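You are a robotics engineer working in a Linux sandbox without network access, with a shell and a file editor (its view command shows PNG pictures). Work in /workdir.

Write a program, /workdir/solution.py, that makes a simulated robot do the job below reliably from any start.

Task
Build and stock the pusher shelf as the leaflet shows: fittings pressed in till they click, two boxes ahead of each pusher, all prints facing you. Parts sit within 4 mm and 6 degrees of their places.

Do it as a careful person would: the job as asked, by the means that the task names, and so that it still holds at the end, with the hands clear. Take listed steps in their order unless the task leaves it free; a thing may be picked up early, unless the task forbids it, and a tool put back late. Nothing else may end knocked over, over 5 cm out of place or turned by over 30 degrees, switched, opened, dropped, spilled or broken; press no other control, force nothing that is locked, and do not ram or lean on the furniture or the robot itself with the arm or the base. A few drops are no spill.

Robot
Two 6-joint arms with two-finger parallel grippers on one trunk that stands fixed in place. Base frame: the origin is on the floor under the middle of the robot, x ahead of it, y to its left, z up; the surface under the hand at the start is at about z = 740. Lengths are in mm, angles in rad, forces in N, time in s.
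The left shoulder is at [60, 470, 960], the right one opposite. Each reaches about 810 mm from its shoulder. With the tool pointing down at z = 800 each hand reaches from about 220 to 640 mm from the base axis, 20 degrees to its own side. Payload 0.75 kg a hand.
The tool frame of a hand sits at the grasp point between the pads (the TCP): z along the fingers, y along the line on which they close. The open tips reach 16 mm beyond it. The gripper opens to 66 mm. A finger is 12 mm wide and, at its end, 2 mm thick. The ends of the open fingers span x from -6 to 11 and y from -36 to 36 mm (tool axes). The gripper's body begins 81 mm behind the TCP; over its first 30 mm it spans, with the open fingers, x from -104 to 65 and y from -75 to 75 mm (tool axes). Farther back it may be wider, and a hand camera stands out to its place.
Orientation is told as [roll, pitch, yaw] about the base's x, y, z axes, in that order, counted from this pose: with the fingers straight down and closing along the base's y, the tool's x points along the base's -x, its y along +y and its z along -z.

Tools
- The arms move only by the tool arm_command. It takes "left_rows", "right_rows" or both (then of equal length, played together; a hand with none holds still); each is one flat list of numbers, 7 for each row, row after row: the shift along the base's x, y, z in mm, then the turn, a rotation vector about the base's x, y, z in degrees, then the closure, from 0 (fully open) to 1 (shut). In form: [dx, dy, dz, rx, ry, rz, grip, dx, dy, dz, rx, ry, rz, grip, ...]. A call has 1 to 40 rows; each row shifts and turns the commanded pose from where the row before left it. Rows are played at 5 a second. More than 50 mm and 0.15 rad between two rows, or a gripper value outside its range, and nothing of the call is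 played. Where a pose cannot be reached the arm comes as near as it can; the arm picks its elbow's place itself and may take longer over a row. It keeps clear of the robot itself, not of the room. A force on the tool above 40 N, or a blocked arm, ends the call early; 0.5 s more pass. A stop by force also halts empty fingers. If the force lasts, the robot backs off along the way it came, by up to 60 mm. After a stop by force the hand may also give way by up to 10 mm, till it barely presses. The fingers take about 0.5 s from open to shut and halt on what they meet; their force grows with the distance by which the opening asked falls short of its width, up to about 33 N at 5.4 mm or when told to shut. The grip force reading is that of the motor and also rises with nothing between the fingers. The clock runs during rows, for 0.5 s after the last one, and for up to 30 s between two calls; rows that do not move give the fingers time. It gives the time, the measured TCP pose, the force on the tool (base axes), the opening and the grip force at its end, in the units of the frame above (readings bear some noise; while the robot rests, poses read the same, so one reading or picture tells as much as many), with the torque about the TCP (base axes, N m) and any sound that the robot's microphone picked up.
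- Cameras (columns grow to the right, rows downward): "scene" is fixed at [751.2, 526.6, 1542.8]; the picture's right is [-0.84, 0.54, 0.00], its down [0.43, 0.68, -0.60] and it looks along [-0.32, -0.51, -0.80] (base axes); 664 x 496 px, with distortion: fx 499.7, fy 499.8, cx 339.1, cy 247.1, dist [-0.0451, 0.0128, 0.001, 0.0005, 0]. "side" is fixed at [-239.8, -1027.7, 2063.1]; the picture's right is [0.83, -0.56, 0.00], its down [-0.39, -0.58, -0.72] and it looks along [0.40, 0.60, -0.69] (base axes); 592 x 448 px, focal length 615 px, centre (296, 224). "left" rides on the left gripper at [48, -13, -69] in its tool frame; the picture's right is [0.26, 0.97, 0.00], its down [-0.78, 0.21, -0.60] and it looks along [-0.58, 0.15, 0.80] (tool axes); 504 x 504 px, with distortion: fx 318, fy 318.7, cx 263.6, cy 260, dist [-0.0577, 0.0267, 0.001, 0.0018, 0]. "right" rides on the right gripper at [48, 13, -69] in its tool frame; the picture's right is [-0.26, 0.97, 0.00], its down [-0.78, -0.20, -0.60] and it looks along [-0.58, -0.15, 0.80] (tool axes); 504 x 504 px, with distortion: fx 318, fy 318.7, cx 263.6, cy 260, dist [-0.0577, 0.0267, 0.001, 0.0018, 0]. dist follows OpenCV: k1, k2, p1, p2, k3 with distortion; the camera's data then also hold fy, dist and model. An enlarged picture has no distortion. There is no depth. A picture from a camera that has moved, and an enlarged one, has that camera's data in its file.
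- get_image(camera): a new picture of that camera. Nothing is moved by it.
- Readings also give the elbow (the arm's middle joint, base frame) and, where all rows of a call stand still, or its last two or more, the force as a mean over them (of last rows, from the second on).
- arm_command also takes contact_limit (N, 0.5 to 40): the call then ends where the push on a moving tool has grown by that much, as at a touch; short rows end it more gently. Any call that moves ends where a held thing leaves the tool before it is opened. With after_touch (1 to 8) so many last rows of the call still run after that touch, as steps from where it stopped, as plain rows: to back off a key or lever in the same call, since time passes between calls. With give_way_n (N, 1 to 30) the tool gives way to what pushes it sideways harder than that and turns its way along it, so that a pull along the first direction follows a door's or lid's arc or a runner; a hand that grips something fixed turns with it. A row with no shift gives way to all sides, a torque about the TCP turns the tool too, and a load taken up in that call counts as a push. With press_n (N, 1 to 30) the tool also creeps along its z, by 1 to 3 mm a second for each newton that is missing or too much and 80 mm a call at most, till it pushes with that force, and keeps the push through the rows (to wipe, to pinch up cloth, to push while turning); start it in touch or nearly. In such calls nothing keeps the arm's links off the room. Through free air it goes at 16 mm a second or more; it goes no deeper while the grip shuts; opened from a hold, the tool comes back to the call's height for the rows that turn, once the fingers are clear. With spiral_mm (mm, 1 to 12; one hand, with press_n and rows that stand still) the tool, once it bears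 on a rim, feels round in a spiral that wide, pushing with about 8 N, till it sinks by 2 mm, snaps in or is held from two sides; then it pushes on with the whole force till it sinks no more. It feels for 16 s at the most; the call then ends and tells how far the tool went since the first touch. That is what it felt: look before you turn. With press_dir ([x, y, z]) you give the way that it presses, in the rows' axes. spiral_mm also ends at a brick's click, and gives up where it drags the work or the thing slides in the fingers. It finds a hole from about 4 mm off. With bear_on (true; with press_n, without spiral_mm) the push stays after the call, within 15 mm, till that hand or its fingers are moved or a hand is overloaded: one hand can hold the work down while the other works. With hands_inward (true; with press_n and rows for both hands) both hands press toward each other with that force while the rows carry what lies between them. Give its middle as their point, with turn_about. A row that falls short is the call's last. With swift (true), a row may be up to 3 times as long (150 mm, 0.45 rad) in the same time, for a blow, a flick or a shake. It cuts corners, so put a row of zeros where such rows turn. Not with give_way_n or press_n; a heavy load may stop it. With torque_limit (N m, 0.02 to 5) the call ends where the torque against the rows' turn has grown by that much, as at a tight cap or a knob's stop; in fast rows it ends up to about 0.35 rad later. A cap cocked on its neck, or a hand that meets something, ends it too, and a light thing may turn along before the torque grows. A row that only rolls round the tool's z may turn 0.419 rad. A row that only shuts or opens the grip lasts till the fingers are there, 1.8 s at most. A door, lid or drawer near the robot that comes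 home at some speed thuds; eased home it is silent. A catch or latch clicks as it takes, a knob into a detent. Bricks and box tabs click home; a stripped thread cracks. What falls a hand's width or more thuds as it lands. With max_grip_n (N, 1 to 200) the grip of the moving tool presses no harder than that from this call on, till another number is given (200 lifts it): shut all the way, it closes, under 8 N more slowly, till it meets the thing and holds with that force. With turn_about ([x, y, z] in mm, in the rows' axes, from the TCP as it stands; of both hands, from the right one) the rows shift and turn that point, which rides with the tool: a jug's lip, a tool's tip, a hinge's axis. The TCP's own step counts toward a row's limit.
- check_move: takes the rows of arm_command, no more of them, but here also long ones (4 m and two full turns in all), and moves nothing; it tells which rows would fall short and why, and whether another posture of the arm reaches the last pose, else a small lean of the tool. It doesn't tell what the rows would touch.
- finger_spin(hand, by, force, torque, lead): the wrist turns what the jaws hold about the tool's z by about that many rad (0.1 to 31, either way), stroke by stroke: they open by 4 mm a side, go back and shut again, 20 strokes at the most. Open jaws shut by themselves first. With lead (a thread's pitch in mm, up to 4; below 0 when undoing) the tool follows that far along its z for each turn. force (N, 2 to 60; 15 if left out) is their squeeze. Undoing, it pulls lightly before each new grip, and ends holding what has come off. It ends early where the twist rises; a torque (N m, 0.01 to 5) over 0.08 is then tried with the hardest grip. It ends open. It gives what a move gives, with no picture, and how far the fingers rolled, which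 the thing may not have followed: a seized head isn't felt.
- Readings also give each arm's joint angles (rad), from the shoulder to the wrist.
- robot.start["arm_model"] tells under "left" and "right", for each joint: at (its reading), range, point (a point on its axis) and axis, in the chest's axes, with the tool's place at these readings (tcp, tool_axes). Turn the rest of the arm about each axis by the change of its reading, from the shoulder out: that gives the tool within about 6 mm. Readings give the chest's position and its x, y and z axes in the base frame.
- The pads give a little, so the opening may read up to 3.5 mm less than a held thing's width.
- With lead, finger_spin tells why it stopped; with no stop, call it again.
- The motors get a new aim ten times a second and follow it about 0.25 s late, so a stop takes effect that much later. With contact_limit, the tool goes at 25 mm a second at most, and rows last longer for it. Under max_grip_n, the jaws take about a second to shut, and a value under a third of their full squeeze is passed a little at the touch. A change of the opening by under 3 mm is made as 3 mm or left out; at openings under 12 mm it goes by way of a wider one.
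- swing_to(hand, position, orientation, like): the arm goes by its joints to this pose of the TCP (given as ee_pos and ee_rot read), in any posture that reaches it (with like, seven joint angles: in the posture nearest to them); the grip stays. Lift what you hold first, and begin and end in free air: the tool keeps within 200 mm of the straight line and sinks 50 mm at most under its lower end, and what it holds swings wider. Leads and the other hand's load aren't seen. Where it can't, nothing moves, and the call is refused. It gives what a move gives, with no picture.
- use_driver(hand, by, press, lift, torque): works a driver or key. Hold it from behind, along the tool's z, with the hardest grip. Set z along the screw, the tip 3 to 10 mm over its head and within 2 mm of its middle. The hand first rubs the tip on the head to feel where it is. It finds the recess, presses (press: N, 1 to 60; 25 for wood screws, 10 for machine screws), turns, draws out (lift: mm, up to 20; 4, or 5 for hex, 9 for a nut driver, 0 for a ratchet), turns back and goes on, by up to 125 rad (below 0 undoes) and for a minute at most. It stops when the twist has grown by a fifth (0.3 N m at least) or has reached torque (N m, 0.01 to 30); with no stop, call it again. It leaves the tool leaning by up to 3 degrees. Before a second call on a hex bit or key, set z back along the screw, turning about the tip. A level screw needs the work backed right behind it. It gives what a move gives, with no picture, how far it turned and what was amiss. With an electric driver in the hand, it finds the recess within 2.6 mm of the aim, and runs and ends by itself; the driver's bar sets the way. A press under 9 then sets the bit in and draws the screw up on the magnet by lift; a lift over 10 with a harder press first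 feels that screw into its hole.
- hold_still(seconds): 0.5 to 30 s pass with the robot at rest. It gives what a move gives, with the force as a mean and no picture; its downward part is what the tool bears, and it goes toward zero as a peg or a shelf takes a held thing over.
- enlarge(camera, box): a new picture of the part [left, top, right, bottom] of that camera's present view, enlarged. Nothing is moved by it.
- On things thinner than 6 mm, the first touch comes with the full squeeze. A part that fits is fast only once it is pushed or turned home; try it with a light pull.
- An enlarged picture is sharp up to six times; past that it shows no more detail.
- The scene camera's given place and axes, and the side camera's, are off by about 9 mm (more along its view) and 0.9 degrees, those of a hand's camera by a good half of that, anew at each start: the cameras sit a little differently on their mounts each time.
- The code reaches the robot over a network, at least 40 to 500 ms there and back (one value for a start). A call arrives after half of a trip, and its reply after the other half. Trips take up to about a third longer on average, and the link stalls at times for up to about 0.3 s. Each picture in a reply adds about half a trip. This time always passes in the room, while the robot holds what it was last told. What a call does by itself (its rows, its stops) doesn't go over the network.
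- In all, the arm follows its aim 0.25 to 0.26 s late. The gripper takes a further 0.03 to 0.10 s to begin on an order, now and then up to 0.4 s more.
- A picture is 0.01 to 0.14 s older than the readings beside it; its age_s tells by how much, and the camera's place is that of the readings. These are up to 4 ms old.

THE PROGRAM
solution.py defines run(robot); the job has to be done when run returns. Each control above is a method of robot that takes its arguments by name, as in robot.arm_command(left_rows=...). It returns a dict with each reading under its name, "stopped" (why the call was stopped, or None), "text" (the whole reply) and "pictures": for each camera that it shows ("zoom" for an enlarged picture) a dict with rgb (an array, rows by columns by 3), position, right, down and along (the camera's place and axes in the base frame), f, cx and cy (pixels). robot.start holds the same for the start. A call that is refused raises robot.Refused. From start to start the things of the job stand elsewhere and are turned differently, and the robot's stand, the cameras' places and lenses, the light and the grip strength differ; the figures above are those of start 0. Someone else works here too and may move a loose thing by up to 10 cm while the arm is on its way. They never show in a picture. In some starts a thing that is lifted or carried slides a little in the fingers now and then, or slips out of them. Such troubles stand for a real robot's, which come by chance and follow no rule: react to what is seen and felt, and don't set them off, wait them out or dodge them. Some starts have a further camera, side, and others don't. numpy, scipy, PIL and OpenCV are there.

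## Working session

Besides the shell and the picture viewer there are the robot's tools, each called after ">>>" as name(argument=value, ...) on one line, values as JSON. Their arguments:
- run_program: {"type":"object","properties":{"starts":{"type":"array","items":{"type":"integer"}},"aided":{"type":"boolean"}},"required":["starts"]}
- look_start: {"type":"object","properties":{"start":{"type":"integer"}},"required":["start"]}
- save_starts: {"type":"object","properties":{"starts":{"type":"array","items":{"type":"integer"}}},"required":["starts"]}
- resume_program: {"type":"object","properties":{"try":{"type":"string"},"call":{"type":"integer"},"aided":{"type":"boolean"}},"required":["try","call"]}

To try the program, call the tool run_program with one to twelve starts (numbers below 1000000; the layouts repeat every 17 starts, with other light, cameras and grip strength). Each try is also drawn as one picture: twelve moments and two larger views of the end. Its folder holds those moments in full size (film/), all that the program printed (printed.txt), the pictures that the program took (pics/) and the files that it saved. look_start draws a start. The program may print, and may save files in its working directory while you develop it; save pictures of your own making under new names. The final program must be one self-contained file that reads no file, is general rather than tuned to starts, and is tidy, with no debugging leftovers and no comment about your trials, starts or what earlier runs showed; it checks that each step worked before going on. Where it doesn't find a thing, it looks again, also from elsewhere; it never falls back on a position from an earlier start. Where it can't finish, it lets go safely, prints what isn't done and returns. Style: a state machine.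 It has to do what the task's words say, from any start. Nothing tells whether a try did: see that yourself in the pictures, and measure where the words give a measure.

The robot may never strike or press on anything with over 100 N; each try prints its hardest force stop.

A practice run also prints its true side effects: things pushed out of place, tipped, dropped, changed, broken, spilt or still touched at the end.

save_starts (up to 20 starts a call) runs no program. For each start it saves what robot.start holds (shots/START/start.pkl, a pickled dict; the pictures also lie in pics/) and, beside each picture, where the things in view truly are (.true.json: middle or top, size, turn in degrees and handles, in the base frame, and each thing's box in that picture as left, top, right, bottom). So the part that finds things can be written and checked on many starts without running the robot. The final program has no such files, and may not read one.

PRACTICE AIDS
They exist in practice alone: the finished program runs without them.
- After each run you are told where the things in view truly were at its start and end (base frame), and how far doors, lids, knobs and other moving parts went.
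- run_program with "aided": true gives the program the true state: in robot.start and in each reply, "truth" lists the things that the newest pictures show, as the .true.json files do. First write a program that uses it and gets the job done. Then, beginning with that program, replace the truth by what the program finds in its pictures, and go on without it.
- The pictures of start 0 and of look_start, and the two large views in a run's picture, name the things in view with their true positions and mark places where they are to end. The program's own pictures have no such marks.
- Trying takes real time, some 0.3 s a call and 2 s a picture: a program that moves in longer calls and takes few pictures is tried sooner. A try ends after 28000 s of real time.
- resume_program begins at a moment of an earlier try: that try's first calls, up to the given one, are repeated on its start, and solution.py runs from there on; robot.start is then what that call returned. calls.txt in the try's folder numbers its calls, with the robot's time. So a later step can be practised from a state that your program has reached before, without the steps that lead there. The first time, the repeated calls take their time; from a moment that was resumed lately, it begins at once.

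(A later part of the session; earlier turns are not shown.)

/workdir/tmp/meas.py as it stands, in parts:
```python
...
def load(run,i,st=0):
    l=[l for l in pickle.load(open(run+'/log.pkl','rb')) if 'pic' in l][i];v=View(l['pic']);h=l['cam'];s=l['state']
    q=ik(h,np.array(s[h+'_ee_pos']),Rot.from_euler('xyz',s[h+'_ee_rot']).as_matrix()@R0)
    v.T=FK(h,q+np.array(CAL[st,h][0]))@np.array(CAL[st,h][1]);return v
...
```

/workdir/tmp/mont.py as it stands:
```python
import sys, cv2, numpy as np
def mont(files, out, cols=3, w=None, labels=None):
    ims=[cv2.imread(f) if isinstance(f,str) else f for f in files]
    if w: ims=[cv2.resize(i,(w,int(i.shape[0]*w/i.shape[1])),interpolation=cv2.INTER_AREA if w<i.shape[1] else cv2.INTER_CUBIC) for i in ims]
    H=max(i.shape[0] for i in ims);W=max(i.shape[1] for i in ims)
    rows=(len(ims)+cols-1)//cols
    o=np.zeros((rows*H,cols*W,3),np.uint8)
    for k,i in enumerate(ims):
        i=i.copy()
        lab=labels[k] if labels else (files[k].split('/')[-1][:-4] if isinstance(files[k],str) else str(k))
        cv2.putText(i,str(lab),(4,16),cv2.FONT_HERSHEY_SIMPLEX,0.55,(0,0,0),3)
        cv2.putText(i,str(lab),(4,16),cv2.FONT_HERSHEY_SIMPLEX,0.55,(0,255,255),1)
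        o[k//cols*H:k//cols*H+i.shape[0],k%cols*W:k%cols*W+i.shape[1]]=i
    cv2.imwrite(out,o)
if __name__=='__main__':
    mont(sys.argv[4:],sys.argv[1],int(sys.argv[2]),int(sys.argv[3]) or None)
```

```bash
cd /workdir; cat src/g_job*
```

```text
# --------------------------------------------------------------------------------------------------- job

# How the helper best looks at a part that goes in: azimuth, elevation and distance.
OUTLOOKS = {"fence": (-65, 28, 300), "strip": (-55, 28, 300), "flag": (-50, 28, 330)}


class Job:
    """The state machine.  Each state is a method that does one step, checks it and gives the next state."""

    TROUBLES = 25

    def __init__(self, robot):
        self.link = Link(robot)
        self.arms = {side: Arm(self.link, side) for side in SIGN}
        self.world = World(self.arms)
        self.eyes = Eyes(self.link, self.world)
        self.builder, self.helper = self.arms[BUILDER], self.arms[HELPER]
        self.todo = list(STEPS)
        self.unread = []
        self.plan = self.focus = None
        self.troubles = self.retries = 0

    def run(self, state=None):
        state = state or self.calibrate
        while state:
            try:
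                state = state()
            except Trouble as trouble:
                print(f"Trouble: {trouble}")
                self.troubles += 1
                state = self.recover if self.troubles < self.TROUBLES + 4 else self.report

    # -- moving about

    def move(self, arm, joints):
        """Takes an arm along a free route; the other arm makes room if it has nothing to hold."""
        other = self.arms[OTHER[arm.side]]
        crowded = arm.blocks(joints).gap(other.blocks(), 40) < 40
        route = None if crowded and not other.load else self.world.route(arm, joints)
        if route is None and not other.load:
            self.send_home(other)
            route = self.world.route(arm, joints)
        if route is None:
            raise Trouble(f"the {arm.side} arm has no free way")
        arm.follow(route)

    def send_home(self, arm):
        if abs(arm.joints - HOME[arm.side]).max() > 0.1:
            route = self.world.route(arm, HOME[arm.side])
            if route is None:
                raise Trouble(f"the {arm.side} arm has no free way home")
            arm.follow(route)

    def hover(self, arm, tool, heights=(70, 95, 120, 150)):
        """Brings the tool to the least height above a pose at which all is clear, with the other arm out of the way."""
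        other = self.arms[OTHER[arm.side]]
        if not other.load and arm.blocks(solve_joints(arm.side, tool)).gap(other.blocks(), 60) < 60:
            self.send_home(other)
        options = [solve_joints(arm.side, raised(arm.side, tool, height)) for height in heights]
        gaps = arm.blocks(np.array(options)).gap(self.world.obstacles(), 18)
        self.move(arm, options[gaps.argmax()])

    def tour(self, viewpoints, centre=(0, 0), sides=SIGN):
        """Views from each of these viewpoints, about a centre, that the free arms can take."""
        views = []
        for arm in (self.arms[side] for side in sides if not self.arms[side].load):
            sign = SIGN[arm.side]
            arm.open_to(FULL_OPENING)
            for x, y, *angles in np.array(viewpoints) * [1, sign, sign, 1, 1, sign]:
                joints = self.world.viewpoint(arm, (centre[X] + x, centre[Y] + y, TABLE), *angles)
                if joints is not None:
                    self.move(arm, joints)
                    views.append(self.eyes.look(arm))
            self.send_home(arm)
        return views

    def missing(self, *kinds):
        """How many things of each kind are needed but not known."""
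        needed = Counter(step.kind for step in self.todo if not kinds or step.kind in kinds)
        return needed - Counter(thing.kind for thing in self.world.things if thing not in self.world.seats)

    def varied(self, viewpoints):
        """After a trouble, things are looked at from other places than before."""
        return np.array(viewpoints) + self.world.random.normal(0, (25, 25, 15, 5, 15, 10), np.shape(viewpoints)) * (self.troubles > 0)

    def note_prints(self, views, things):
        self.unread += [box for box in things if box.kind in BOX_LOOKS and read_prints(views, box, self.world.things) < 0.5]

    # -- states: getting to know the table

    def calibrate(self):
        """Finds each camera's place on its hand."""
        for arm in self.arms.values():
            arm.offsets = arm.usual_offsets = np.zeros(6)
            arm.rise(max(1040 - arm.tool[Z, 3], 1))
        for arm in self.arms.values():
            arm.follow([HOME[arm.side]])
        for arm in self.arms.values():
            arm.follow([solve_joints(arm.side, shift(560, 220 * SIGN[arm.side], 1050) @ turn(Y, -45 * DEG) @ TOOL_DOWN)])
            widths = {}
            for opening in (40, 16):
                arm.open_to(opening)
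                widths[self.eyes.look(arm)] = arm.width
            if share(calibrate_mount(arm, widths)) < 0.4:
                raise Trouble(f"the {arm.side} camera does not show the fingers clearly")
        return self.survey

    def survey(self):
        """Calibrates the joints on the deck, and finds everything on the table."""
        world, eyes = self.world, self.eyes
        world.things = []
        views = self.tour(self.varied(TABLE_VIEWS))
        sightings = sight_deck(views)
        if not sightings:
            raise Trouble("the deck is not to be seen")
        closer = self.tour(self.varied(DECK_VIEWS), np.median([pose[:2, 3] for pose in sightings.values()], 0))
        views += closer
        world.deck = calibrate_on_deck(self.arms, {**sightings, **sight_deck(closer)})
        world.things = [world.deck]
        eyes.recalibrate(views, (8, 5, 3, 3))
        eyes.find(views, {"stand": 1, **self.missing(*BOX_LOOKS)}, TABLE_REGION)
        eyes.recalibrate(views, (8, 5, 3, 3))
        world.stand = next((thing for thing in world.things if thing.kind == "stand"), None)
        if world.stand is None or self.missing(*BOX_LOOKS).total() > 1:
            world.stand = None
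            raise Trouble("the stand and the boxes are not all to be seen")
        eyes.find_stand_parts(views)
        eyes.find(views, self.missing(), TABLE_REGION)
        corners = join([thing.hull for thing in world.things]).corners()[..., :2]
        world.bounds = np.array([corners.min((0, 1)) - [0, 15], corners.max((0, 1))])
        eyes.find_leaflet(views)
        self.note_prints(views, world.loose)
        return self.search if self.missing() else self.choose

    def search(self):
        """Looks again: around the place where something went wrong, and then all over the table."""
        world, views, known = self.world, [], list(self.world.things)
        if self.focus is not None:
            views = self.tour(self.varied(CLOSE_VIEWS), self.focus, sorted(SIGN, key=lambda side: norm(SHOULDER[side][:2] - self.focus))[:1])
            self.eyes.audit(views)
            self.eyes.find(views, self.missing(), self.focus + [[-230], [230]], toppled=True)
        if self.missing() or self.focus is None:
            views += self.tour(self.varied(TABLE_VIEWS))
            self.eyes.audit(views)
            self.eyes.find(views, self.missing(), TABLE_REGION, toppled=True)
        self.note_prints(views, [thing for thing in world.things if thing not in known])
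        self.focus = None
        return self.choose

    def read_box(self):
        """Looks squarely at both broad faces of a box whose front is in doubt."""
        box, views = self.plan.thing, []
        arm = self.arms[self.plan.legs[0].side]
        arm.open_to(FULL_OPENING)
        for normal in (box.pose[:3, Y], -box.pose[:3, Y]):
            points = box.middle + 16 * normal + np.outer((-20, 0, 20), box.pose[:3, Z])
            joints = self.world.viewpoint(arm, box.middle, np.arctan2(normal[Y], normal[X]) / DEG + 180, 55, 260, points=points)
            if joints is not None and normal[Z] > -0.5:
                self.move(arm, joints)
                views.append(self.eyes.look(arm))
                self.eyes.confirm(views[-1:], box)
        read_prints(views, box, self.world.things)
        self.unread.remove(box)
        return self.choose

    # -- states: bringing a part

    def choose(self):
        world, self.plan, self.retries = self.world, None, 0
        if not self.todo or self.troubles >= self.TROUBLES:
            return self.park
        steps = [step for step in self.todo if step.stage == self.todo[0].stage]
        things = [thing for thing in world.loose if thing.kind == steps[0].kind]
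        if not things:
            raise Trouble(f"no {steps[0].kind} is known")
        if world.deck_is_placed:
            self.plan = world.plan_part(steps, things)
        else:
            self.plan = world.plan_deck([step for step in self.todo if step.kind == "track"])
        if not self.plan:
            raise Trouble(f"there is no way to go on with the {steps[0].name}")
        return self.read_box if self.plan.thing in self.unread else self.reach

    def reach(self):
        """Brings the fingers to their grip on the thing, looking twice on the way down."""
        thing, (side, grip, _) = self.plan.thing, self.plan.legs[0]
        arm = self.arms[side]

        def goal(height=0.0):
            return shift(z=height) @ (levelled(thing.pose @ grip.pose) if grip.width else thing.pose @ grip.pose)

        arm.open_to(max(grip.opening, 45))
        self.hover(arm, goal())
        expected = thing.middle
        self.eyes.confirm([self.eyes.look(arm)], thing, afresh=True)
        if norm(thing.middle - expected) > 12:
            raise Trouble(f"the {thing.kind} has been moved")
        arm.open_to(grip.opening)
        arm.go_straight(goal(22))
        if grip.width:
            self.eyes.confirm([self.eyes.look(arm)], thing)
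        arm.home_in(goal(20), tolerance=1.5, tries=2)
        arm.go_straight(goal(0.5), 8.0)
        if norm(arm.home_in(goal(), tolerance=1.2)) > 4.5:
            raise Trouble(f"the {side} hand does not get down to the {thing.kind}")
        return self.slide_deck if thing is self.world.deck else self.pick if grip.width else self.drag

    def pick(self):
        side, grip, _ = self.plan.legs[0]
        self.arms[side].take(self.plan.thing, grip)
        self.arms[side].rise(45)
        return self.next_leg()

    def next_leg(self):
        return self.hand_over if len(self.plan.legs) > 1 else self.insert if self.plan.step else self.set_down

    def drag(self):
        """Draws a flat thing along the table under the fingertips."""
        thing, (side, _, poses) = self.plan.thing, self.plan.legs[0]
        arm = self.arms[side]
        arm.push(6)
        arm.haul(poses[-1] @ invert(poses[0]) @ arm.tool)
        arm.ease()
        arm.rise(70)
        thing.pose = poses[-1]
        self.forget(thing)
        return self.search

    def slide_deck(self):
        """Slides and turns the deck in short moves, making up for how far it trails behind the fingers."""
        deck, (side, grip, poses) = self.world.deck, self.plan.legs[0]
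        arm = self.arms[side]
        arm.open_to(0)
        if not grip.width - 4 < arm.width < grip.width + 4:
            raise Trouble(f"the {side} hand has missed the deck")
        for pose in (*poses[2:-1:2], *[poses[-1]] * 4):
            if norm(difference(deck.pose, pose) * [1, 1, 0, 0, 0, 150]) < 6:
                continue
            lead = invert(deck.pose) @ arm.tool @ shift(*TIP) @ invert(grip.pose @ shift(*TIP))
            tips = apply(invert(deck.pose) @ arm.tool, TIP)
            if abs(yaw_of(lead)) > 28 * DEG or norm(tips - apply(grip.pose, TIP)) > 20:
                break
            before = arm.tool
            arm.haul(pose @ shift(*tips[:2]) @ turn(Z, yaw_of(lead)) @ shift(*-apply(grip.pose, TIP)[:2]) @ grip.pose)
            moved = arm.tool @ invert(before) @ deck.pose
            self.world.set_local_poses({deck: on_table(*moved[:2, 3], yaw_of(moved))})
            views = [self.eyes.look(arm)]
            freedoms = {**self.eyes.landmarks(views, deck), deck: ON_TABLE * [1.5, 1.5, 0, 0, 0, 3]}
            if self.eyes.measure(views, freedoms, (40, *FAR))[deck] < FOUND:
                break
        arm.ease()
        arm.let_go(grip.opening - grip.width)
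        arm.rise(75)
        deck.moves += 1
        self.eyes.confirm([self.eyes.look(arm)], deck, afresh=True)
        return self.choose

    def hand_over(self):
        thing, (giving, taking, *rest) = self.plan.thing, self.plan.legs
        giver, taker = self.arms[giving.side], self.arms[taking.side]

        def goal(distance):
            return thing.pose @ taking.grip.pose @ shift(z=-distance)

        self.move(giver, solve_joints(giver.side, giving.target @ giving.grip.pose))
        taker.open_to(taking.grip.opening)
        self.move(taker, solve_joints(taker.side, goal(65)))
        self.eyes.confirm([self.eyes.look(taker), self.eyes.look(giver)], thing, afresh=True)
        taker.go_straight(goal(22))
        taker.home_in(goal(22), tolerance=1.5, tries=2)
        taker.go_straight(goal(0), 10.0)
        taker.home_in(goal(0), tolerance=1.2, tries=2)
        taker.take(thing, taking.grip)
        self.plan = self.plan._replace(legs=[taking, *rest])
        giver.let_go(16)
        giver.go_straight(giver.tool @ shift(z=-giving.grip.opening - 25))
        return self.next_leg()

    def set_down(self):
        thing, (side, _, target) = self.plan.thing, self.plan.legs[0]
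        arm = self.arms[side]

        def goal(height):
            return shift(z=height) @ target @ invert(arm.load.pose)

        self.hover(arm, goal(0), (40, 70, 100))
        self.eyes.confirm([self.eyes.look(arm)], thing, afresh=True)
        arm.go_straight(goal(12))
        arm.home_in(goal(10), tolerance=1.5, tries=2)
        arm.go_straight(goal(-1), 6.0, free=False)
        if (thing.pose - target)[Z, 3] > 4:
            raise Trouble(f"the {thing.kind} does not get down to the table")
        arm.let_go(12)
        thing.pose, thing.moves = on_table(*thing.pose[:2, 3], 0) @ shift(*-target[:2, 3], -TABLE) @ target, thing.moves + 1
        arm.rise(75)
        self.eyes.confirm([self.eyes.look(arm)], thing, afresh=True)
        return self.choose

    # -- states: building a part in

    def post_helper(self, thing, poses):
        """Puts the helper's camera where it sees the foot of a thing that is about to take these poses."""
        world = self.world
        corners = thing.shape.hull[:1].at(poses[-1]).corners()[0]
        points = corners[corners[:, Z].argsort()[:4]] + [0, 0, 14]
        tools = poses[[0, -1]] @ invert(thing.pose) @ self.builder.tool
        builder = join([arm_blocks(BUILDER, joints, self.builder.width) for joints in solve_joints(BUILDER, tools)])
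        self.helper.open_to(FULL_OPENING)
        joints = world.viewpoint(self.helper, points.mean(0), *OUTLOOKS.get(thing.kind, (-60, 35, 300)), points=points, also=builder)
        if joints is None:
            raise Trouble(f"the place of the {thing.kind} cannot be watched")
        self.move(self.helper, joints)

    def sight(self, thing, afresh=False):
        """Measures a thing against the deck with both cameras; gives its pose in the deck's frame."""
        views = [self.eyes.look(self.builder), self.eyes.look(self.helper, (thing.middle + thing.pose[:3, 3]) / 2)]
        self.eyes.confirm(views, self.world.deck, thing, afresh=afresh)
        return self.world.on_deck(thing)

    def line_up(self, thing, pose, tolerance):
        """Brings the held thing to a pose over the deck, by sight, till looking again changes little."""
        arm, world = self.builder, self.world

        def is_near(first, second):
            return abs(difference(first, second) * [1, 1, 0.5, 40, 40, 70]).max() < tolerance

        def approach():
            goal = world.deck.pose @ pose @ invert(arm.load.pose)
            gap = difference(arm.tool, goal)
            if norm(gap[:3]) > 6 or norm(gap[3:5]) > 1.2 * DEG:
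                arm.go_straight(shift(z=1) @ goal, 12.0)
            arm.home_in(goal, arm.load.pose[:3, 3], 0.9 * tolerance)

        approach()
        for _ in range(3):
            expected, seen = world.on_deck(thing), self.sight(thing)
            if not is_near(seen, pose):
                approach()
            if is_near(seen, pose) or is_near(seen, expected):
                break

    def insert(self):
        """Brings the part over its seat, where the helper watches it."""
        thing, arm, deck = self.plan.thing, self.builder, self.world.deck
        ways = deck.pose @ self.way_in()
        self.hover(arm, ways[0] @ invert(arm.load.pose), (0, 25, 50, 80))
        self.post_helper(thing, ways)
        self.sight(thing, afresh=True)
        return self.stock if thing.kind in BOX_LOOKS else self.fit_in

    def way_in(self):
        return way_in(self.plan.step) @ invert(self.plan.step.seat) @ self.plan.legs[0].target

    def fit_in(self):
        """Lowers a fitting into its pocket and presses it; if it stays on the rim, the hand feels for the way in."""
        thing, step, arm = self.plan.thing, self.plan.step, self.builder
        _, low, home = self.way_in()
        clicks, drop = self.link.clicks, low[Z, 3] - home[Z, 3]
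        self.line_up(thing, low, 0.9)
        arm.go_straight(shift(z=-drop) @ arm.tool, 3.0, free=False)
        for feeling in (False, True):
            if feeling:
                arm.feel_in(10)
            arm.press(26 if thing.kind in CLICKING else 14, arm.load.pose[:3, 3])
            arm.ease()
            if self.link.clicks > clicks or self.height(thing) < 3.3:
                arm.let_go(5)
                self.world.seat(thing, self.plan.legs[0].target)
                arm.go_straight(arm.tool @ shift(z=-25), 10.0)
                arm.rise(40)
                return self.step_done if self.link.clicks > clicks else self.press_home
        raise Trouble(f"the {step.name} does not go in")

    def height(self, thing):
        """How far the highest corner of a thing's underside is seen above its seat."""
        return thing.shape.hull[:1].at(self.sight(thing)).corners()[0, ::2, Z].max() - self.plan.step.seat[Z, 3]

    def stock(self):
        """Pushes the pusher back with the box, and lowers the box behind the fence."""
        thing, arm, world = self.plan.thing, self.builder, self.world
        high, back, down = self.way_in()
        ahead = [box for box in world.seats if box.kind == thing.kind]

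        def reaches(pose):
            arm.go_straight(world.deck.pose @ pose @ invert(arm.load.pose), 6.0, free=False)
            return world.on_deck(thing)[Z, 3] < pose[Z, 3] + 6

        self.line_up(thing, high, 2.0)
        reaches(back)
        for box in ahead:
            world.seat(box, shift(y=33) @ self.plan.step.seat)
        for _ in range(3):
            self.line_up(thing, back, 1.5)
            if reaches(shift(z=-20) @ back) and reaches(down):
                arm.let_go(8)
                world.seat(thing, self.plan.step.seat)
                for box in ahead:
                    world.seat(box, shift(y=28) @ self.plan.step.seat)
                arm.rise(45)
                return self.press_home if ahead else self.step_done
            arm.rise(max(back[Z, 3] - world.on_deck(thing)[Z, 3], 1))
        raise Trouble(f"the {self.plan.step.name} does not go down")

    def press_home(self):
        """Presses a part down with the shut fingertips: a fitting till it clicks, a box till it stands on its track."""
        thing, arm = self.plan.thing, self.builder
        top = 10 if thing.kind == "track" else thing.shape.hull.corners()[..., Z].max()
        grip = self.world.touch(BUILDER, thing, (0, 0, top))
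        if grip.merit < UNFIT / 2:
            raise Trouble(f"the {thing.kind} cannot be reached to press it")
        arm.open_to(0)
        self.hover(arm, thing.pose @ grip.pose, (35, 60, 90))
        arm.go_straight(shift(z=16) @ thing.pose @ grip.pose, 12.0)
        arm.home_in(shift(z=15) @ thing.pose @ grip.pose, tolerance=1.5, tries=2)
        clicks = self.link.clicks
        arm.go_straight(thing.pose @ grip.pose, 5.0, free=False)
        arm.press(9 if thing.kind in BOX_LOOKS else 32)
        arm.ease()
        arm.rise(60)
        if thing.kind in CLICKING and self.link.clicks == clicks:
            raise Trouble(f"the {self.plan.step.name} does not click")
        return self.step_done

    def step_done(self):
        self.todo.remove(self.plan.step)
        print(f"The {self.plan.step.name} is in.")
        return self.choose

    # -- states: after a trouble, and at the end

    def forget(self, thing):
        """Strikes a part whose place is in doubt off the list; the search begins where it was last."""
        self.focus = thing.middle[:2]
        if thing in self.world.loose:
            self.world.things.remove(thing)

    def recover(self):
        """Draws the hands back; a part that is still held is tried again, and then put down."""
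        world = self.world
        for arm in self.arms.values():
            if not arm.holding:
                arm.let_go(10)
        for arm in sorted(self.arms.values(), key=lambda arm: arm.holding):
            near = join([thing.hull for thing in world.things if world.holders.get(thing) is not arm]) + TABLE_TOP
            if arm.blocks().gap(near, 25) < 25:
                arm.go_straight(raised(arm.side, arm.tool, 50) if arm.load else arm.tool @ shift(z=-65))
        if world.stand is None:
            return self.calibrate if self.troubles < 4 else self.report
        for thing, arm in world.holders.items():
            self.retries += 1
            if self.retries > 2 or self.troubles >= self.TROUBLES:
                self.plan = world.plan_put_down(arm)
            return self.next_leg()
        if self.plan:
            self.forget(self.plan.thing)
        return self.search if self.troubles < self.TROUBLES else self.park

    def park(self):
        for arm in self.arms.values():
            self.send_home(arm)
        return self.report

    def report(self):
        print("Not done: " + ", ".join(step.name for step in self.todo) if self.todo else "The shelf is built and stocked.")
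        return None


def run(robot):
    Job(robot).run()
```

```bash
cd /workdir; cat dev/log.py dev/lib.py dev/brief.py build.py; cat tmp/x.py
```

```text
import pickle as _pickle, time as _time, traceback as _tb, io as _io, base64 as _b64, sys as _sys
np.set_printoptions(suppress=True, precision=1, linewidth=200)
class _P(_pickle.Pickler):
    def persistent_id(s, o):
        if isinstance(o, type) and globals().get(o.__name__) is o and o.__name__ not in ('Counter',): return 'c:' + o.__name__
        if isinstance(o, Link): return 'link'
        if isinstance(o, Shape): return 's:' + [k for k, v in SHAPES.items() if v is o][0]
def _dumps(job):
    f = _io.BytesIO(); _P(f).dump(dict(job.__dict__, clicks=job.link.clicks)); return f.getvalue()
def _loads(job, data):
    class U(_pickle.Unpickler):
        def persistent_load(s, i): return job.link if i == 'link' else globals()[i[2:]] if i[0] == 'c' else SHAPES[i[2:]]
    job.__dict__.update(U(_io.BytesIO(data)).load()); job.link.clicks = job.__dict__.pop('clicks')
class _Logger:
    def __init__(s, robot, n=0):
        s.r = robot; s.start = robot.start; s.Refused = robot.Refused; s.n = n; s.f = open('calls.pkl', 'wb'); s.t = 0
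        s.put(('start', {'n': n}, robot.start))
    def put(s, item):
        name, kw, r = item; r = dict(r)
        if 'pictures' in r:
            r['pictures'] = {k: dict(p, rgb=cv2.imencode('.png', p['rgb'])[1]) for k, p in r['pictures'].items() if name in ('start', 'get_image', 'enlarge')}
        _pickle.dump((name, kw, r), s.f); s.f.flush()
    def __getattr__(s, name):
        def f(**kw):
            r = getattr(s.r, name)(**kw); s.n += 1; s.put((name, kw, r)); s.t = r.get('time', s.t)
            if r.get('heard'): _say('      heard', r['heard'])
            return r
        return f
_LOG = [None, None]
def _say(*a, **k):
    if _LOG[0]: print(*a, **k, file=_LOG[0], flush=True)
def _wrap(cls, name, before=None, after=None):
    inner = getattr(cls, name)
    def f(s, *a, **kw):
        t = _time.process_time(); b = before and before(s, *a, **kw)
        try: r = inner(s, *a, **kw)
        except Trouble as e:
            if cls is Job: _say('  TROUBLE in', name, e)
            raise
        if after: after(s, r, b, _time.process_time() - t, *a, **kw)
        return r
    f.__name__ = name; setattr(cls, name, f)
def _n(): return getattr(_LOG[1], 'n', 0)
def _state(name):
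    def before(job):
        p = job.plan; d = ''
        if name == 'reach': d = '%s %s score %.0f at %s legs %s' % (p.thing.kind, p.step and p.step.name, p.score, p.thing.middle, [(l.side, l.grip.width, round(float(np.arccos(-l.grip.pose[2, 2].clip(-1, 1)) / DEG))) for l in p.legs])
        _say('[%d t=%.0f] %s %s' % (_n(), getattr(_LOG[1], 't', 0), name, d))
        if isinstance(_LOG[1], _Logger):
            with open('states.pkl', 'ab') as f: _pickle.dump((_n(), name, _dumps(job)), f)
    def after(job, r, b, t):
        if name == 'survey':
            for th in job.world.things: _say('    ', th.kind, th.middle, round(yaw_of(th.pose) / DEG), 'UNREAD' * (th in job.unread))
            _say('     offsets', [a.offsets / DEG for a in job.arms.values()], 'cpu %.0f' % t)
    _wrap(Job, name, before, after)
for _s in 'calibrate survey choose reach pick drag slide_deck hand_over set_down insert fit_in stock press_home step_done search recover read_box inspect report park'.split():
    if hasattr(Job, _s): _state(_s)
def _m0(e, views, fr, reaches, steady=None):
    return {t: t.pose for t in fr}
def _m1(e, r, b, t, views, fr, reaches, steady=None):
    first = next(iter(fr)); held = [a for a in e.arms.values() if a.load]
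    d = difference(b[first], first.pose)
    if reaches is FAR: return _say('      try %d' % (100 * r[first]), d[:3], end='')
    _say('    %d measure %s d=%s' % (_n(), ' '.join('%s%d' % (k.kind[:2], 100 * v) for k, v in r.items()), d * [1, 1, 1, 57, 57, 57]), 'drift', *[((e.arms[v.side].offsets - e.arms[v.side].usual_offsets) * 1e3).round().astype(int) for v in views],
         *['hand %s' % (difference(np.eye(4), shift(*-TIP) @ a.load.pose @ a.load.grip.pose @ shift(*TIP)) * [1, 1, 1, 57, 57, 57]) for a in held], '%.1fs' % t)
_wrap(Eyes, 'measure', _m0, _m1)
_wrap(Job, 'sight', None, lambda j, r, b, t, th, *a, **k: _say('      sight', difference(j.plan.legs[-1].target, r) * [1, 1, 1, 57, 57, 57]))
_wrap(Arm, 'home_in', lambda s, *a, **k: _n(), lambda s, r, b, t, *a, **k: _say('    %d home_in %d moves left %s' % (_n(), _n() - b, r)))
_wrap(Arm, 'push', None, lambda s, r, b, t, *a, **k: _say('    %d push F %s tip %s' % (_n(), s.reading('contact_force'), apply(s.tool, TIP))))
_wrap(Arm, 'ease', None, lambda s, r, b, t, *a, **k: _say('    %d ease F %s tip %s' % (_n(), s.reading('contact_force'), apply(s.tool, TIP))))
_wrap(Arm, 'take', None, lambda s, r, b, t, *a, **k: _say('    %d take width %.1f tip %s' % (_n(), s.width, apply(s.tool, TIP))))
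_RESUME = None
_STOP = None
def run(robot):
    _LOG[0] = open('log.txt', 'w'); _LOG[1] = _Logger(robot, _RESUME[0] if _RESUME else 0)
    job = Job(_LOG[1]); state = None
    if _STOP: _STOP(job)
    if _RESUME:
        job.link.readings.update(_RESUME[4]); _LOG[1].start = _RESUME[3]; job.link.readings.update(robot.start)
        _loads(job, _RESUME[2]); state = getattr(job, _RESUME[1])
    try: job.run(state)
    except Exception: _say(_tb.format_exc()); print(_tb.format_exc()[-600:])
    _say('END', _n(), _LOG[1].t)
import sys,pickle,glob,json,os,time
sys.path.insert(0,'/workdir/tmp')
from mont import mont
for _f in sorted(glob.glob('/workdir/src/*.py')): exec(compile(open(_f).read(),_f,'exec'))
np.set_printoptions(suppress=True,precision=2,linewidth=170)
def rundir(run): return run if os.path.isdir(run) else sorted(glob.glob(f'/workdir/runs/*{run}')+glob.glob(f'/workdir/runs/{run}_*'))[-1]
def states(run):
    f=open(rundir(run)+'/states.pkl','rb');out=[]
    while True:
        try: out.append(pickle.load(f))
        except Exception: return out
def start_no(run): return int(rundir(run).split('start')[-1].split('_')[0])
def first_start(run):
    for d in sorted(glob.glob(f'/workdir/runs/*_start{start_no(run)}'))[::-1]:
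        if os.path.exists(d+'/calls.pkl'):
            n,kw,r=pickle.load(open(d+'/calls.pkl','rb'))
            if not kw.get('n'):
                for p in r['pictures'].values(): p['rgb']=cv2.imdecode(p['rgb'],1)
                return r
class Pic(dict):
    def __getitem__(s,k):
        v=dict.__getitem__(s,k)
        return cv2.imdecode(v,1) if k=='rgb' and v.ndim<3 else v
def calls(run):
    run=rundir(run)
    f=open(run+'/calls.pkl','rb');out=[]
    while True:
        try: n,kw,r=pickle.load(f)
        except Exception: return out
        if 'pictures' in r: r['pictures']={k:Pic(p) for k,p in r['pictures'].items()}
        out.append((n,kw,r))
def bgr(rgb,g=0.75): return (255*(rgb[:,:,::-1]/255.)**g).astype(np.uint8)
def truths(st):
    out={}
    for f in glob.glob(f'/workdir/shots/{st}/pics/*.true.json'):
        for t in json.load(open(f))['things']: out[t['name'],tuple(t['centre'])]=t
    return list(out.values())
class FakeRobot:
    def __init__(s,start): s.start=start
def replay(run):
    """yields (index, name, kw, reply, link, arms) with the link's readings kept up to date"""
    C=calls(run);link=Link(FakeRobot(C[0][2]));arms={s:Arm(link,s) for s in SIGN}
    for i,(n,kw,r) in enumerate(C):
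        link.readings.update(r);yield i,n,kw,r,link,arms
KIND={'deck':'deck','track':'track','divider':'divider','fence':'fence','strip':'strip','eye':'teal','neck':'purple','hand':'orange'}
def true_thing(t):
    kind=[v for k,v in KIND.items() if k in t['name']][0];c=t['centre'];R=turn(Z,t['yaw']*DEG)
    if kind=='divider' and t['tilt']>45: P=shift(*c)@R@turn(Y,98.4*DEG)@shift(z=-22)
    elif kind=='track': P=shift(c[0],c[1],t['foot_top_z'][0])@R
    else: P=shift(*c)@R@shift(z=-t['size'][2]/2)
    return Thing(kind,P)
def overlay(v,things,k=1,around=(),mask=False):
    im=cv2.resize(bgr(v.image),None,fx=k,fy=k,interpolation=cv2.INTER_CUBIC)
    if mask:
        m=cv2.resize(v.free,None,fx=k,fy=k,interpolation=cv2.INTER_NEAREST);cs,_=cv2.findContours(m,cv2.RETR_LIST,cv2.CHAIN_APPROX_SIMPLE);cv2.drawContours(im,cs,-1,(255,0,255),1)
    scene=join([t.parts for t in (*things,*around)])+TABLE_TOP+v.others
    for t in things:
        a,b,st=t.outline(v,scene)
        for a,b,s in zip(v.project(apply(t.pose,a)),v.project(apply(t.pose,b)),norm(st)):
            a,b=(a+.5)*k-.5,(b+.5)*k-.5
            cv2.line(im,tuple(((a*.8+b*.2)*16).astype(int)),tuple(((b*.8+a*.2)*16).astype(int)),(0,255,0) if s>.4 else (0,0,255),1,cv2.LINE_AA,4)
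    return im
def load_survey():
    O=pickle.load(open('/workdir/tmp/survey.pkl','rb'));R={}
    for st,(V,D) in O.items():
        L=[]
        for d in V:
            v=View.__new__(View);v.__dict__.update(d);v.image=v.image.astype(np.float32);L.append(v)
        R[st]=(L,D)
    return R
def centre(t): return t.hull.corners().mean((0,1))
def err(t,T):
    c=[u for u in T if u.kind==t.kind]
    if not c: return None
    u=min(c,key=lambda u:norm(centre(u)-centre(t)));d=difference(u.pose,t.pose);a=norm(d[3:])
    if t.kind in BOX_LOOKS or t.kind in('divider','fence'): a=min(a,norm(difference(u.pose@turn(Z,np.pi),t.pose)[3:]))
    return centre(t)-centre(u),a/DEG
def crop(v,t,around=(),k=3,size=300,plain=False):
    im=overlay(v,[] if plain else [t],k,around);p=v.project(t.hull.corners().reshape(-1,3));c=(p.min(0)+p.max(0))/2*k;r=(p.max(0)-p.min(0)).max()/2*k+16
    return cv2.resize(cv2.getRectSubPix(im,(int(2*r),int(2*r)),tuple(map(float,c))),(size,size),interpolation=cv2.INTER_AREA)
def align(K,T):
    """moves the true things into the frame of the found ones"""
    A=[];B=[]
    for k in K:
        c=[u for u in T if u.kind==k.kind]
        if c:
            u=min(c,key=lambda u:norm(centre(u)-centre(k)))
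            if norm(centre(u)-centre(k))<25: A.append(centre(u)[:2]);B.append(centre(k)[:2])
    A,B=np.array(A),np.array(B);a,b=A-A.mean(0),B-B.mean(0);th=np.arctan2((a[:,0]*b[:,1]-a[:,1]*b[:,0]).sum(),(a*b).sum())
    G=shift(*B.mean(0))@turn(Z,th)@shift(*-A.mean(0))
    for t in T: t.pose=G@t.pose
    return G
COL={'teal':(160,160,0),'purple':(200,0,130),'orange':(0,130,255),'deck':(0,0,0),'track':(100,100,100),'divider':(255,120,0),'fence':(0,160,0),'strip':(0,0,255),'stand':(0,160,220),'flag':(0,200,200),'leaflet':(180,180,180)}
def top(things,k=0.36,extra=()):
    im=np.full((int(700*k),int(1100*k),3),255,np.uint8);px=lambda P:np.c_[(550-P[:,1])*k,(880-P[:,0])*k].astype(np.int32)
    for h in SHOULDER: cv2.circle(im,tuple(map(int,px(SHOULDER[h][None])[0])),int(600*k),(220,220,220),1)
    for B,c in [(t.hull,COL[t.kind]) for t in things]+[(b,(0,0,255)) for b in extra]:
        for C in B.corners(): cv2.polylines(im,[cv2.convexHull(px(C))],True,c,1,cv2.LINE_AA)
    for t in things:
        if t.kind=='deck': cv2.polylines(im,[px(apply(t.pose,[(-114,-85,0),(114,-85,0)]))],True,(0,0,0),2,cv2.LINE_AA)
    cv2.rectangle(im,(0,0),(im.shape[1]-1,im.shape[0]-1),(0,0,0))
    return im
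exec(open('/workdir/dev/log.py').read().replace('def run(robot)','def dev_run(robot)'))
class Replayer:
    """plays the logged replies back, from a call number on"""
    Refused=ZeroDivisionError
    def __init__(s,run,n=None):
        s.C=calls(run);s.n0=s.C[0][1].get('n',0);s.n=s.n0 if n is None else n;s.start=first_start(run);s.t=0
    def readings(s):
        rd={}
        for c in s.C[:s.n-s.n0+1]: rd.update(c[2])
        return rd
    def __getattr__(s,name):
        def f(**kw):
            s.n+=1
            if s.n-s.n0>=len(s.C): raise StopIteration
            c=s.C[s.n-s.n0]
            if c[0]!=name: raise StopIteration(f'diverged at {s.n}: {name} vs {c[0]}')
            return c[2]
        return f
def job_at(run,n,name=None):
    """job as it was at the start of the last state begun at or before call n; returns job, state"""
    S=[s for s in states(run) if s[0]<=n and (name is None or s[1]==name)][-1];R=Replayer(run,S[0]);job=Job(R);job.link.readings.update(R.readings());_loads(job,S[2]);_LOG[1]=R
    return job,getattr(job,S[1])
def load_sv(st):
    V,K=pickle.load(open(f'/workdir/tmp/sv{st}.pkl','rb'));L=[]
    for d in V:
        v=View.__new__(View);v.__dict__.update(d);v.image=v.image.astype(np.float32);v.others=NOTHING;L.append(v)
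    return L,[Thing(*k) for k in K]

def upto(run,n,name=None,nth=1):
    """replays the state that holds call n up to the nth measure made at or after call n; returns job, views, freedoms, reaches"""
    job,st=job_at(run,n-1,name);inner=job.eyes.measure;box=[]
    def measure(views,fr,reaches,*a):
        if job.link.robot.n>=n:
            box.append((views,fr,reaches))
            if len(box)==nth: raise StopIteration
        return inner(views,fr,reaches,*a)
    job.eyes.measure=measure
    try: st()
    except StopIteration as e:
        if not box: print('stopped early',e,job.link.robot.n)
    del job.eyes.measure
    return (job,*box[-1])
def show(job,views,things=None,k=1,out='tmp/a.png'):
    things=things or [t for t in job.world.things if t.kind!='leaflet']
    cv2.imwrite('/workdir/'+out,np.hstack([overlay(v,things,k,[t for t in job.world.things if t not in things]) for v in views]))
def film(run,a,b,size=250,cols=5,out='tmp/a.png',step=1):
    C=calls(run);n0=C[0][1].get('n',0);ims=[]
    for i in range(a,min(b+1,n0+len(C))):
        for k,p in C[i-n0][2].get('pictures',{}).items():
            im=cv2.resize(bgr(p['rgb']),(size,size),interpolation=cv2.INTER_AREA);cv2.putText(im,str(i),(3,14),0,.5,(0,0,255),1);ims.append(im)
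    ims=ims[::step];ims+=[ims[0]*0]*(-len(ims)%cols);cv2.imwrite('/workdir/'+out,np.vstack([np.hstack(ims[i:i+cols]) for i in range(0,len(ims),cols)]))
import sys,re
# brief.py RUN [from call] [to call] [level]
import glob
d=sorted(glob.glob(f'/workdir/runs/*{sys.argv[1]}'))[-1];a=int(sys.argv[2]) if len(sys.argv)>2 else 0;b=int(sys.argv[3]) if len(sys.argv)>3 else 1e9;lv=int(sys.argv[4]) if len(sys.argv)>4 else 0
n=0;out=''
sq=lambda s:re.sub(r'\[ ','[',re.sub(r' +',' ',s.strip())).replace('-0. ','0 ').replace('. ',' ').replace('.]',']').replace(' ]',']')
for l in open(d+'/log.txt'):
    m=re.match(r'\[(\d+) t=|.*? (\d+) (measure|home_in|push|ease|take)',l)
    if m: n=int(m.group(1) or m.group(2))
    if not a<=n<=b: continue
    if l[0]=='[':
        w=l.split()
        if w[2] in('choose','step_done'): continue
        out+=('\n'+sq(re.sub(r'at \[.*?\] legs ','',l)).replace("'",'') if w[2]=='reach' else '\n'*(lv>0)+' %s:%s'%(w[0][1:],w[2]))
    elif 'TROUBLE in sight' in l: pass
    elif 'TROUBLE' in l: out+=' !!'+sq(l)[11:70]
    elif 'heard' in l: out+=' '+l.split()[-1].upper()
    elif l.startswith(('END','Trace','  File')) or 'Error' in l: out+='\n'+l.strip()
    elif lv>=1:
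        if 'sight' in l: out+=' S'+sq(l)[6:]
        elif ' home_in' in l: out+=' h'+l.split()[2]+(sq(l[l.index('['):]) if lv>1 else '')
        elif ' push' in l: out+=' P%.0f@%.1f'%(float(l.split(']')[0].split()[-1]),float(l.replace(']','').split()[-1])-740)
        elif ' take' in l: out+=' '+sq(l)
        elif lv>=2 and 'measure' in l: out+='\n   '+sq(l)[:200]
print(out)
#!/usr/bin/env python3
"""build.py final | dev [extra.py] | resume RUN CALL [extra.py]"""
import sys,glob,pickle,base64,zlib
src=''.join(open(f).read() for f in sorted(glob.glob('/workdir/src/*.py')));a=sys.argv[1:]
if a[0]!='final':
    src+=open('/workdir/dev/log.py').read()
    if a[0]=='resume':
        exec(open('/workdir/dev/lib.py').read());run=rundir(a[1]);n=int(a[2]);C=calls(run);n0=C[0][1].get('n',0)
        S=[s for s in states(run) if s[0]==n];S=S[0] if len(a)<4 or a[3].endswith('.py') else [s for s in S if s[1]==a[3]][0]
        rd={}
        for c in C[:n-n0+1]: rd.update({k:v for k,v in c[2].items() if k!='pictures'})
        start=first_start(run);start={'pictures':{k:dict(p,rgb=np.zeros(p['rgb'].shape,np.uint8)) for k,p in start['pictures'].items()}}
        src+='\nimport zlib as _z\n_RESUME=_pickle.loads(_z.decompress(_b64.b64decode(%r)))\n'%base64.b64encode(zlib.compress(pickle.dumps((*S,start,rd))))
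        print('resume',run,S[:2])
    if a[-1].endswith('.py'): src+='\n'+open(a[-1]).read()
open('/workdir/solution.py','w').write(src)
def _STOP(job):
    job.TROUBLES=3
    inner=job.choose
    def choose():
        job.todo=[s for s in job.todo if s.kind in('fence','strip','flag')]
        return inner()
    job.choose=choose
    job.__dict__.pop('choose')
    old=Job.choose
    def choose(self):
        self.todo=[s for s in self.todo if s.kind in('fence','strip','flag')]
        return old(self)
    Job.choose=choose
```

```bash
cd /workdir; export OMP_NUM_THREADS=1 OPENBLAS_NUM_THREADS=1; python3 dev/brief.py 044_start4 0 999 1 | tail -120
```

```text
 0:calibrate
 14:survey
[64 t=116] reach track None score 35 [(right, 30, 0)] h1 h0
 71:pick 72 take width 28.8 tip [503.6 -223.2 745.6]
 73:set_down h1
[82 t=180] reach track None score 28 [(right, 30, 8)] h0 h2
 90:pick 91 take width 28.8 tip [640.8 -320 744.7]
 92:set_down h1
[100 t=206] reach deck None score 14 [(right, 41, 15)] h0 h0
 106:slide_deck
[121 t=239] reach fence fence score 31 [(right, 4, 8)] h0 h0
 128:pick 129 take width 2.9 tip [412.2 -6.9 784.4]
 130:insert S[1.7 2.1 53.9 0.6 1.4 -0.3]
 134:fit_in h1 S[-0.5 0.3 14.8 -0.4 0.1 0] P12@43.7 P13@43.8 P19@43.7 SNAP P24@42.8
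[147 t=286] reach strip price strip score 32 [(right, 3, 0)] h1 h0
 156:pick 157 take width 1.9 tip [372.2 -13.4 773.1]
 158:insert S[-2 0.4 85.3 13.7 -1.2 -0.3]
 162:fit_in h1 S[4.2 2.2 10.9 16 -1.1 -0.6] h2 S[0 -0.1 14.2 14.8 0.2 -0.1] P6@38.8 P8@37.1 P11@35.4 P14@33.8 S[1.5 2.3 -8.9 12.5 1.8 -1]
 182:press_home h0 P12@45.1 P15@45.0 P19@44.7 P25@44.5 P30@44.4 P32@44.5
[194 t=364] reach flag flag score 27 [(right, 10, 0)] h1 h0
 203:pick 204 take width 8.9 tip [407.2 -155.8 759.7]
 205:insert S[1.8 2.1 79.5 -0.2 -2.6 0.2]
 209:fit_in h2 S[0.7 0.5 11.7 -0.1 -0.2 0.1] S[1.1 0.3 8.1 0.1 -0.3 0.2] P8@19.6 P11@19.2 P12@19.4 S[0.6 0.3 0.4 1.4 0 0.3]
 228:press_home h0 P11@94.2 P15@94.1 SNAP P18@92.9
 237:park
 239:report
END 239 443.3
```

```bash
cd /workdir; ls runs/044_start4 runs/044_start4/film; cat runs/044_start4/printed.txt | head -30; python3 - <<'E'
import json,glob
f=sorted(glob.glob('shots/4/pics/*.true.json'))[0]
d=json.load(open(f))
print({k:v for k,v in d.items() if k!='things'})
for t in d['things']:
    if any(k in t['name'] for k in('strip','fence','deck','flag')): print(t)
E
ls runs/044_start4/*.txt runs/044_start4/*.json 2>/dev/null
```

```text
runs/044_start4:
calls.pkl
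calls.txt
film
film.png
log.txt
pics
printed.txt
solution.py
states.pkl

runs/044_start4/film:
00_0s.png
01_17s.png
02_45s.png
03_64s.png
04_90s.png
05_112s.png
06_180s.png
07_216s.png
08_264s.png
09_311s.png
10_394s.png
11_443s.png
The fence is in.
The price strip is in.
The flag is in.
The shelf is built and stocked.
{'time_s': 0.0}
{'name': 'pusher shelf deck', 'centre': [564.0, -68.0, 748.0], 'size': [228.0, 177.0, 16.0], 'yaw': -93.0, 'tilt': 0, 'foot_top_z': [740.0, 756.0], 'box': [-3, 151, 163, 309]}
{'name': 'price strip', 'centre': [364.0, -16.0, 764.0], 'size': [180.0, 3.0, 36.0], 'yaw': -83.0, 'tilt': 0, 'foot_top_z': [746.0, 782.0], 'box': [3, 74, 200, 120]}
{'name': 'front fence', 'centre': [404.0, -11.0, 771.0], 'size': [180.0, 4.0, 55.0], 'yaw': -83.0, 'tilt': 0, 'foot_top_z': [744.0, 799.0], 'box': [2, 115, 197, 164]}
runs/044_start4/calls.txt
runs/044_start4/log.txt
runs/044_start4/printed.txt
```

View /workdir/runs/044_start4/film.png

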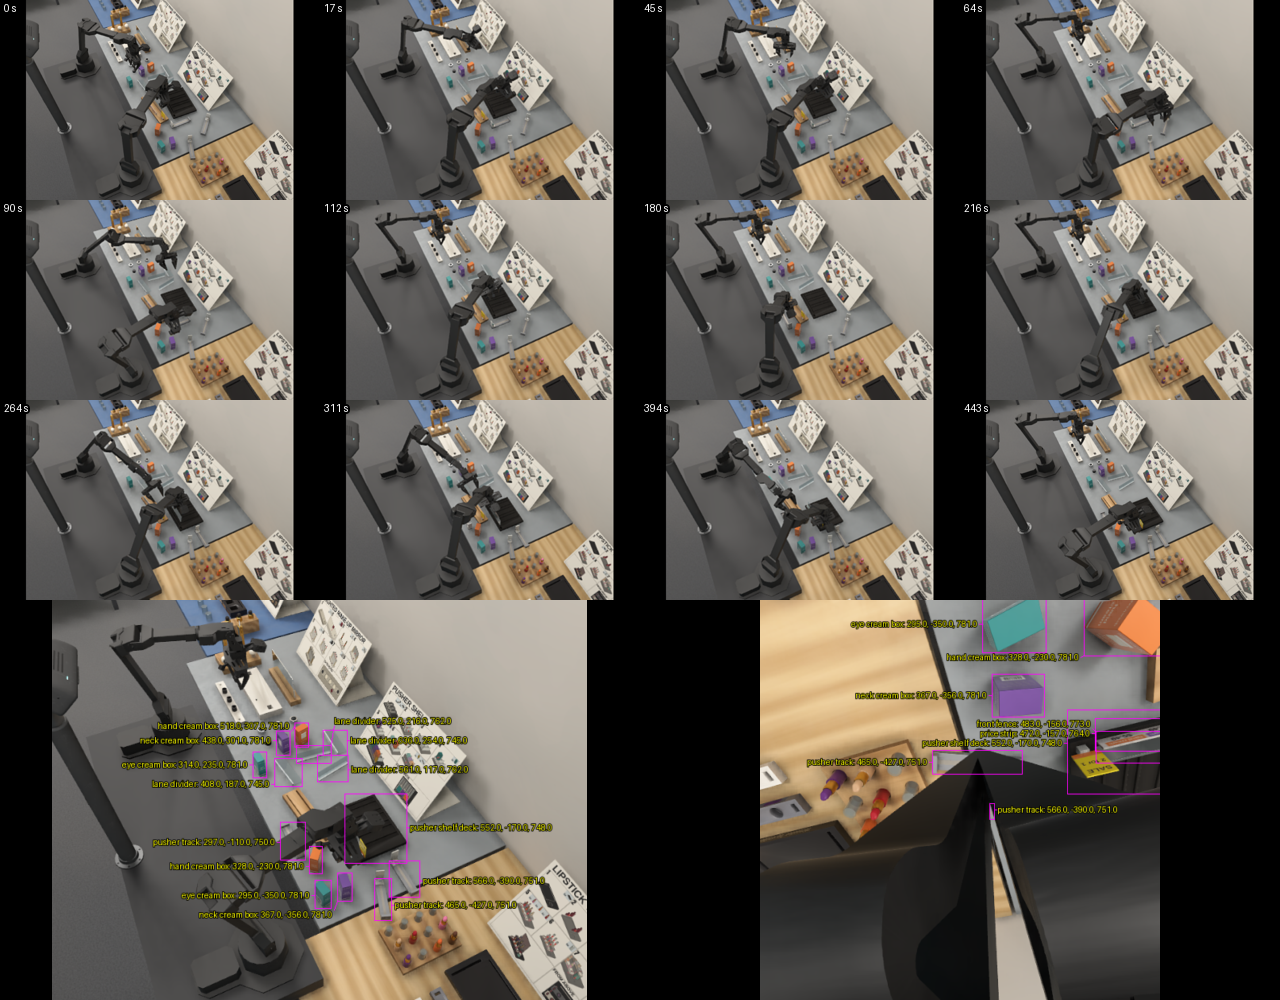

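```bash
cd /workdir; export OMP_NUM_THREADS=1 OPENBLAS_NUM_THREADS=1; for s in 0 6 13; do echo == $s; python3 dev/brief.py 044_start$s 0 999 1 | tail -30; done; grep -A8 "reach fence" runs/044_start6/log.txt | head -40 | cut -c1-260
```

```text
== 0

 0:calibrate
 14:survey
[64 t=118] reach track None score 28 [(right, 30, 8)] !!reach the track is not where it was
 69:recover
 71:search
[79 t=180] reach teal None score 35 [(right, 28, 0)] h2 h0
 88:pick 89 take width 26.5 tip [458.3 -206.9 804.2]
 90:set_down h2
[99 t=212] reach deck None score 16 [(right, 41, 0)] h0 h0
 105:slide_deck
[122 t=241] reach fence fence score 34 [(right, 4, 0)] !!reach the fence has been moved
 125:recover
 126:search !!choose no fence is known
 164:recover
 164:park
 164:report
END 164 333.1
== 6

 0:calibrate
 14:survey
[64 t=103] reach track None score 25 [(right, 30, 15)] h0 h0
 70:pick 71 take width 28.8 tip [589.3 -143.6 746.1]
 72:set_down h1
[80 t=156] reach track None score 32 [(right, 30, 0)] h1 h0
 87:pick 88 take width 28.8 tip [551.8 -213.9 745]
 89:set_down h1
[97 t=179] reach track None score 35 [(right, 30, 0)] h0 h0
 103:pick 104 take width 28.8 tip [497.8 -315.1 744.3]
 105:set_down h0
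[112 t=203] reach deck None score 8 [(right, 36.5, 15)] h0 h0
 118:slide_deck
[139 t=234] reach fence fence score 25 [(right, 4, 23)] !!reach the fence has been moved
 142:recover
 143:search
[151 t=266] reach fence fence score 5 [(left, 4, 38), (right, 4, 15)] !!reach the fence has been moved
 154:recover
 156:search
[164 t=290] reach fence fence score 35 [(right, 4, 0)] !!reach the fence is not where it was
 170:recover
 172:park
 173:report
END 173 307.6
== 13

 0:calibrate
 14:survey
[64 t=108] reach teal None score 35 [(right, 28, 0)] h0 h0
 71:pick 72 take width 26.3 tip [469.3 -148.6 804.6]
 73:set_down h1
[81 t=158] reach track None score 26 [(right, 30, 8)] h0 h2
 89:pick 90 take width 28.8 tip [583.1 -152.4 744.8]
 91:set_down h1
[99 t=187] reach deck None score 10 [(right, 36.5, 8)] h0 h1
 106:slide_deck
[121 t=212] reach fence fence score 32 [(right, 4, 8)] !!reach the fence has been moved
 124:recover
 125:search
[133 t=244] reach fence fence score 34 [(right, 4, 0)] h2 h0
 142:pick !!pick the right hand has missed the fence
 143:recover
 145:search !!choose there is no way to go on with the fence
 153:recover
 154:park
 154:report
END 154 285.9
[139 t=234] reach fence fence score 25 at [333.4 114.6 771.5] legs [('right', 4, 23)]
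      try 72 [-1.8 -0.8  0.3]      try 79 [ 0.5 -0.2  0.2]      try 63 [-1.9  0.1  0.4]    142 measure fe78 st75 st84 fl61 di59 d=[ 0.2  0.2  0.1  0.2  0.1 -0.1] drift [-1 -4 -2  4  2  1] 0.0s
  TROUBLE in reach the fence has been moved
[142 t=244] recover 
[143 t=246] search 
    151 measure st63 te68 st82 fl70 di75 di77 tr52 d=[ 1.8 -1.3  0.   0.   0.   0.3] drift [0 4 2 1 5 0] [0 4 2 1 5 0] 0.1s
    151 measure pu73 te66 di74 di81 d=[-1.8  0.6  0.   0.   0.   1.1] drift [ 0 -1 -1  1  5  7] [ 0 -1 -1  1  5  7] 0.1s
    151 measure st82 te66 st63 fl70 d=[-0.4 -0.   0.2 -0.2  0.7  0.1] drift [1 3 3 0 5 3] [1 3 3 0 5 3] 0.1s
    151 measure fl70 st64 st83 di77 tr52 d=[-0.8  0.1 -0.3  0.1 -0.1 -0.1] drift [-1  3  4  1  4 -3] [-1  3  4  1  4 -3] 0.1s
--
[151 t=266] reach fence fence score 5 at [353.3 104.9 767.5] legs [('left', 4, 38), ('right', 4, 15)]
      try 41 [-5.1  2.7  0. ]      try 38 [-4.1 -1.1  0. ]      try 51 [-3.5 -2.9  0. ]    154 measure fe50 st71 st86 fl49 di74 d=[-1.4  0.6  0.   0.   0.   0.2] drift [-1  1  2  1  2  5] 0.0s
  TROUBLE in reach the fence has been moved
[154 t=273] recover 
[156 t=276] search 
      try 83 [ 3.4 -0.9  0. ]      try 83 [  5.1 -26.5   0. ]      try 83 [  4.2 -13.7   0. ]      try 82 [ 2.5 11.9  0. ]      try 57 [ 1.9 -8.1  0. ]      try 83 [14.8 -2.1  0. ]      try 83 [-8.   0.3  0. ]    164 measure de83 te52 pu76 di68 tr38 tr51 d=[-1
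    164 measure st48 te66 st88 fl61 di70 di69 tr55 d=[ 2.8 -0.6  0.   0.   0.  -0.1] drift [ 0  0  2 -1 -2 -1] [ 0  0  2 -1 -2 -1] 0.1s
    164 measure st87 te62 st65 fl62 d=[ 1.9 -2.2 -0.6  0.1 -0.7 -0.2] drift [-1 -3  1  1 -4 -8] [-1 -3  1  1 -4 -8] 0.1s
    164 measure di65 st79 pu72 di64 di62 d=[ 0.6 -0.4  0.   0.   0.   0.6] drift [ 1 -4 -2  1  0  6] [ 1 -4 -2  1  0  6] 0.1s
--
[164 t=290] reach fence fence score 35 at [247.9 -17.7 767.5] legs [('right', 4, 0)]
      try 30 [-3.6  2.1  0. ]      try 31 [-4.4 -1.1  0. ]      try 30 [-3.2 -0.1  0. ]    167 measure fe30 st82 st84 d=[1. 0. 0. 0. 0. 0.] drift [-1  1  1 -5  0  1] 0.0s
    170 measure fe24 st83 st77 d=[0. 0. 0. 0. 0. 0.] drift [-1  1  1 -5  0  1] 0.0s
      try 27 [0. 0. 0.]      try 27 [0. 0. 0.]      try 26 [0. 0. 0.]    170 measure fe24 st83 st77 d=[0. 0. 0. 0. 0. 0.] drift [-1  1  1 -5  0  1] 0.0s
  TROUBLE in reach the fence is not where it was
[170 t=301] recover 
[172 t=304] park 
[173 t=308] report 
END 173 307.6
```

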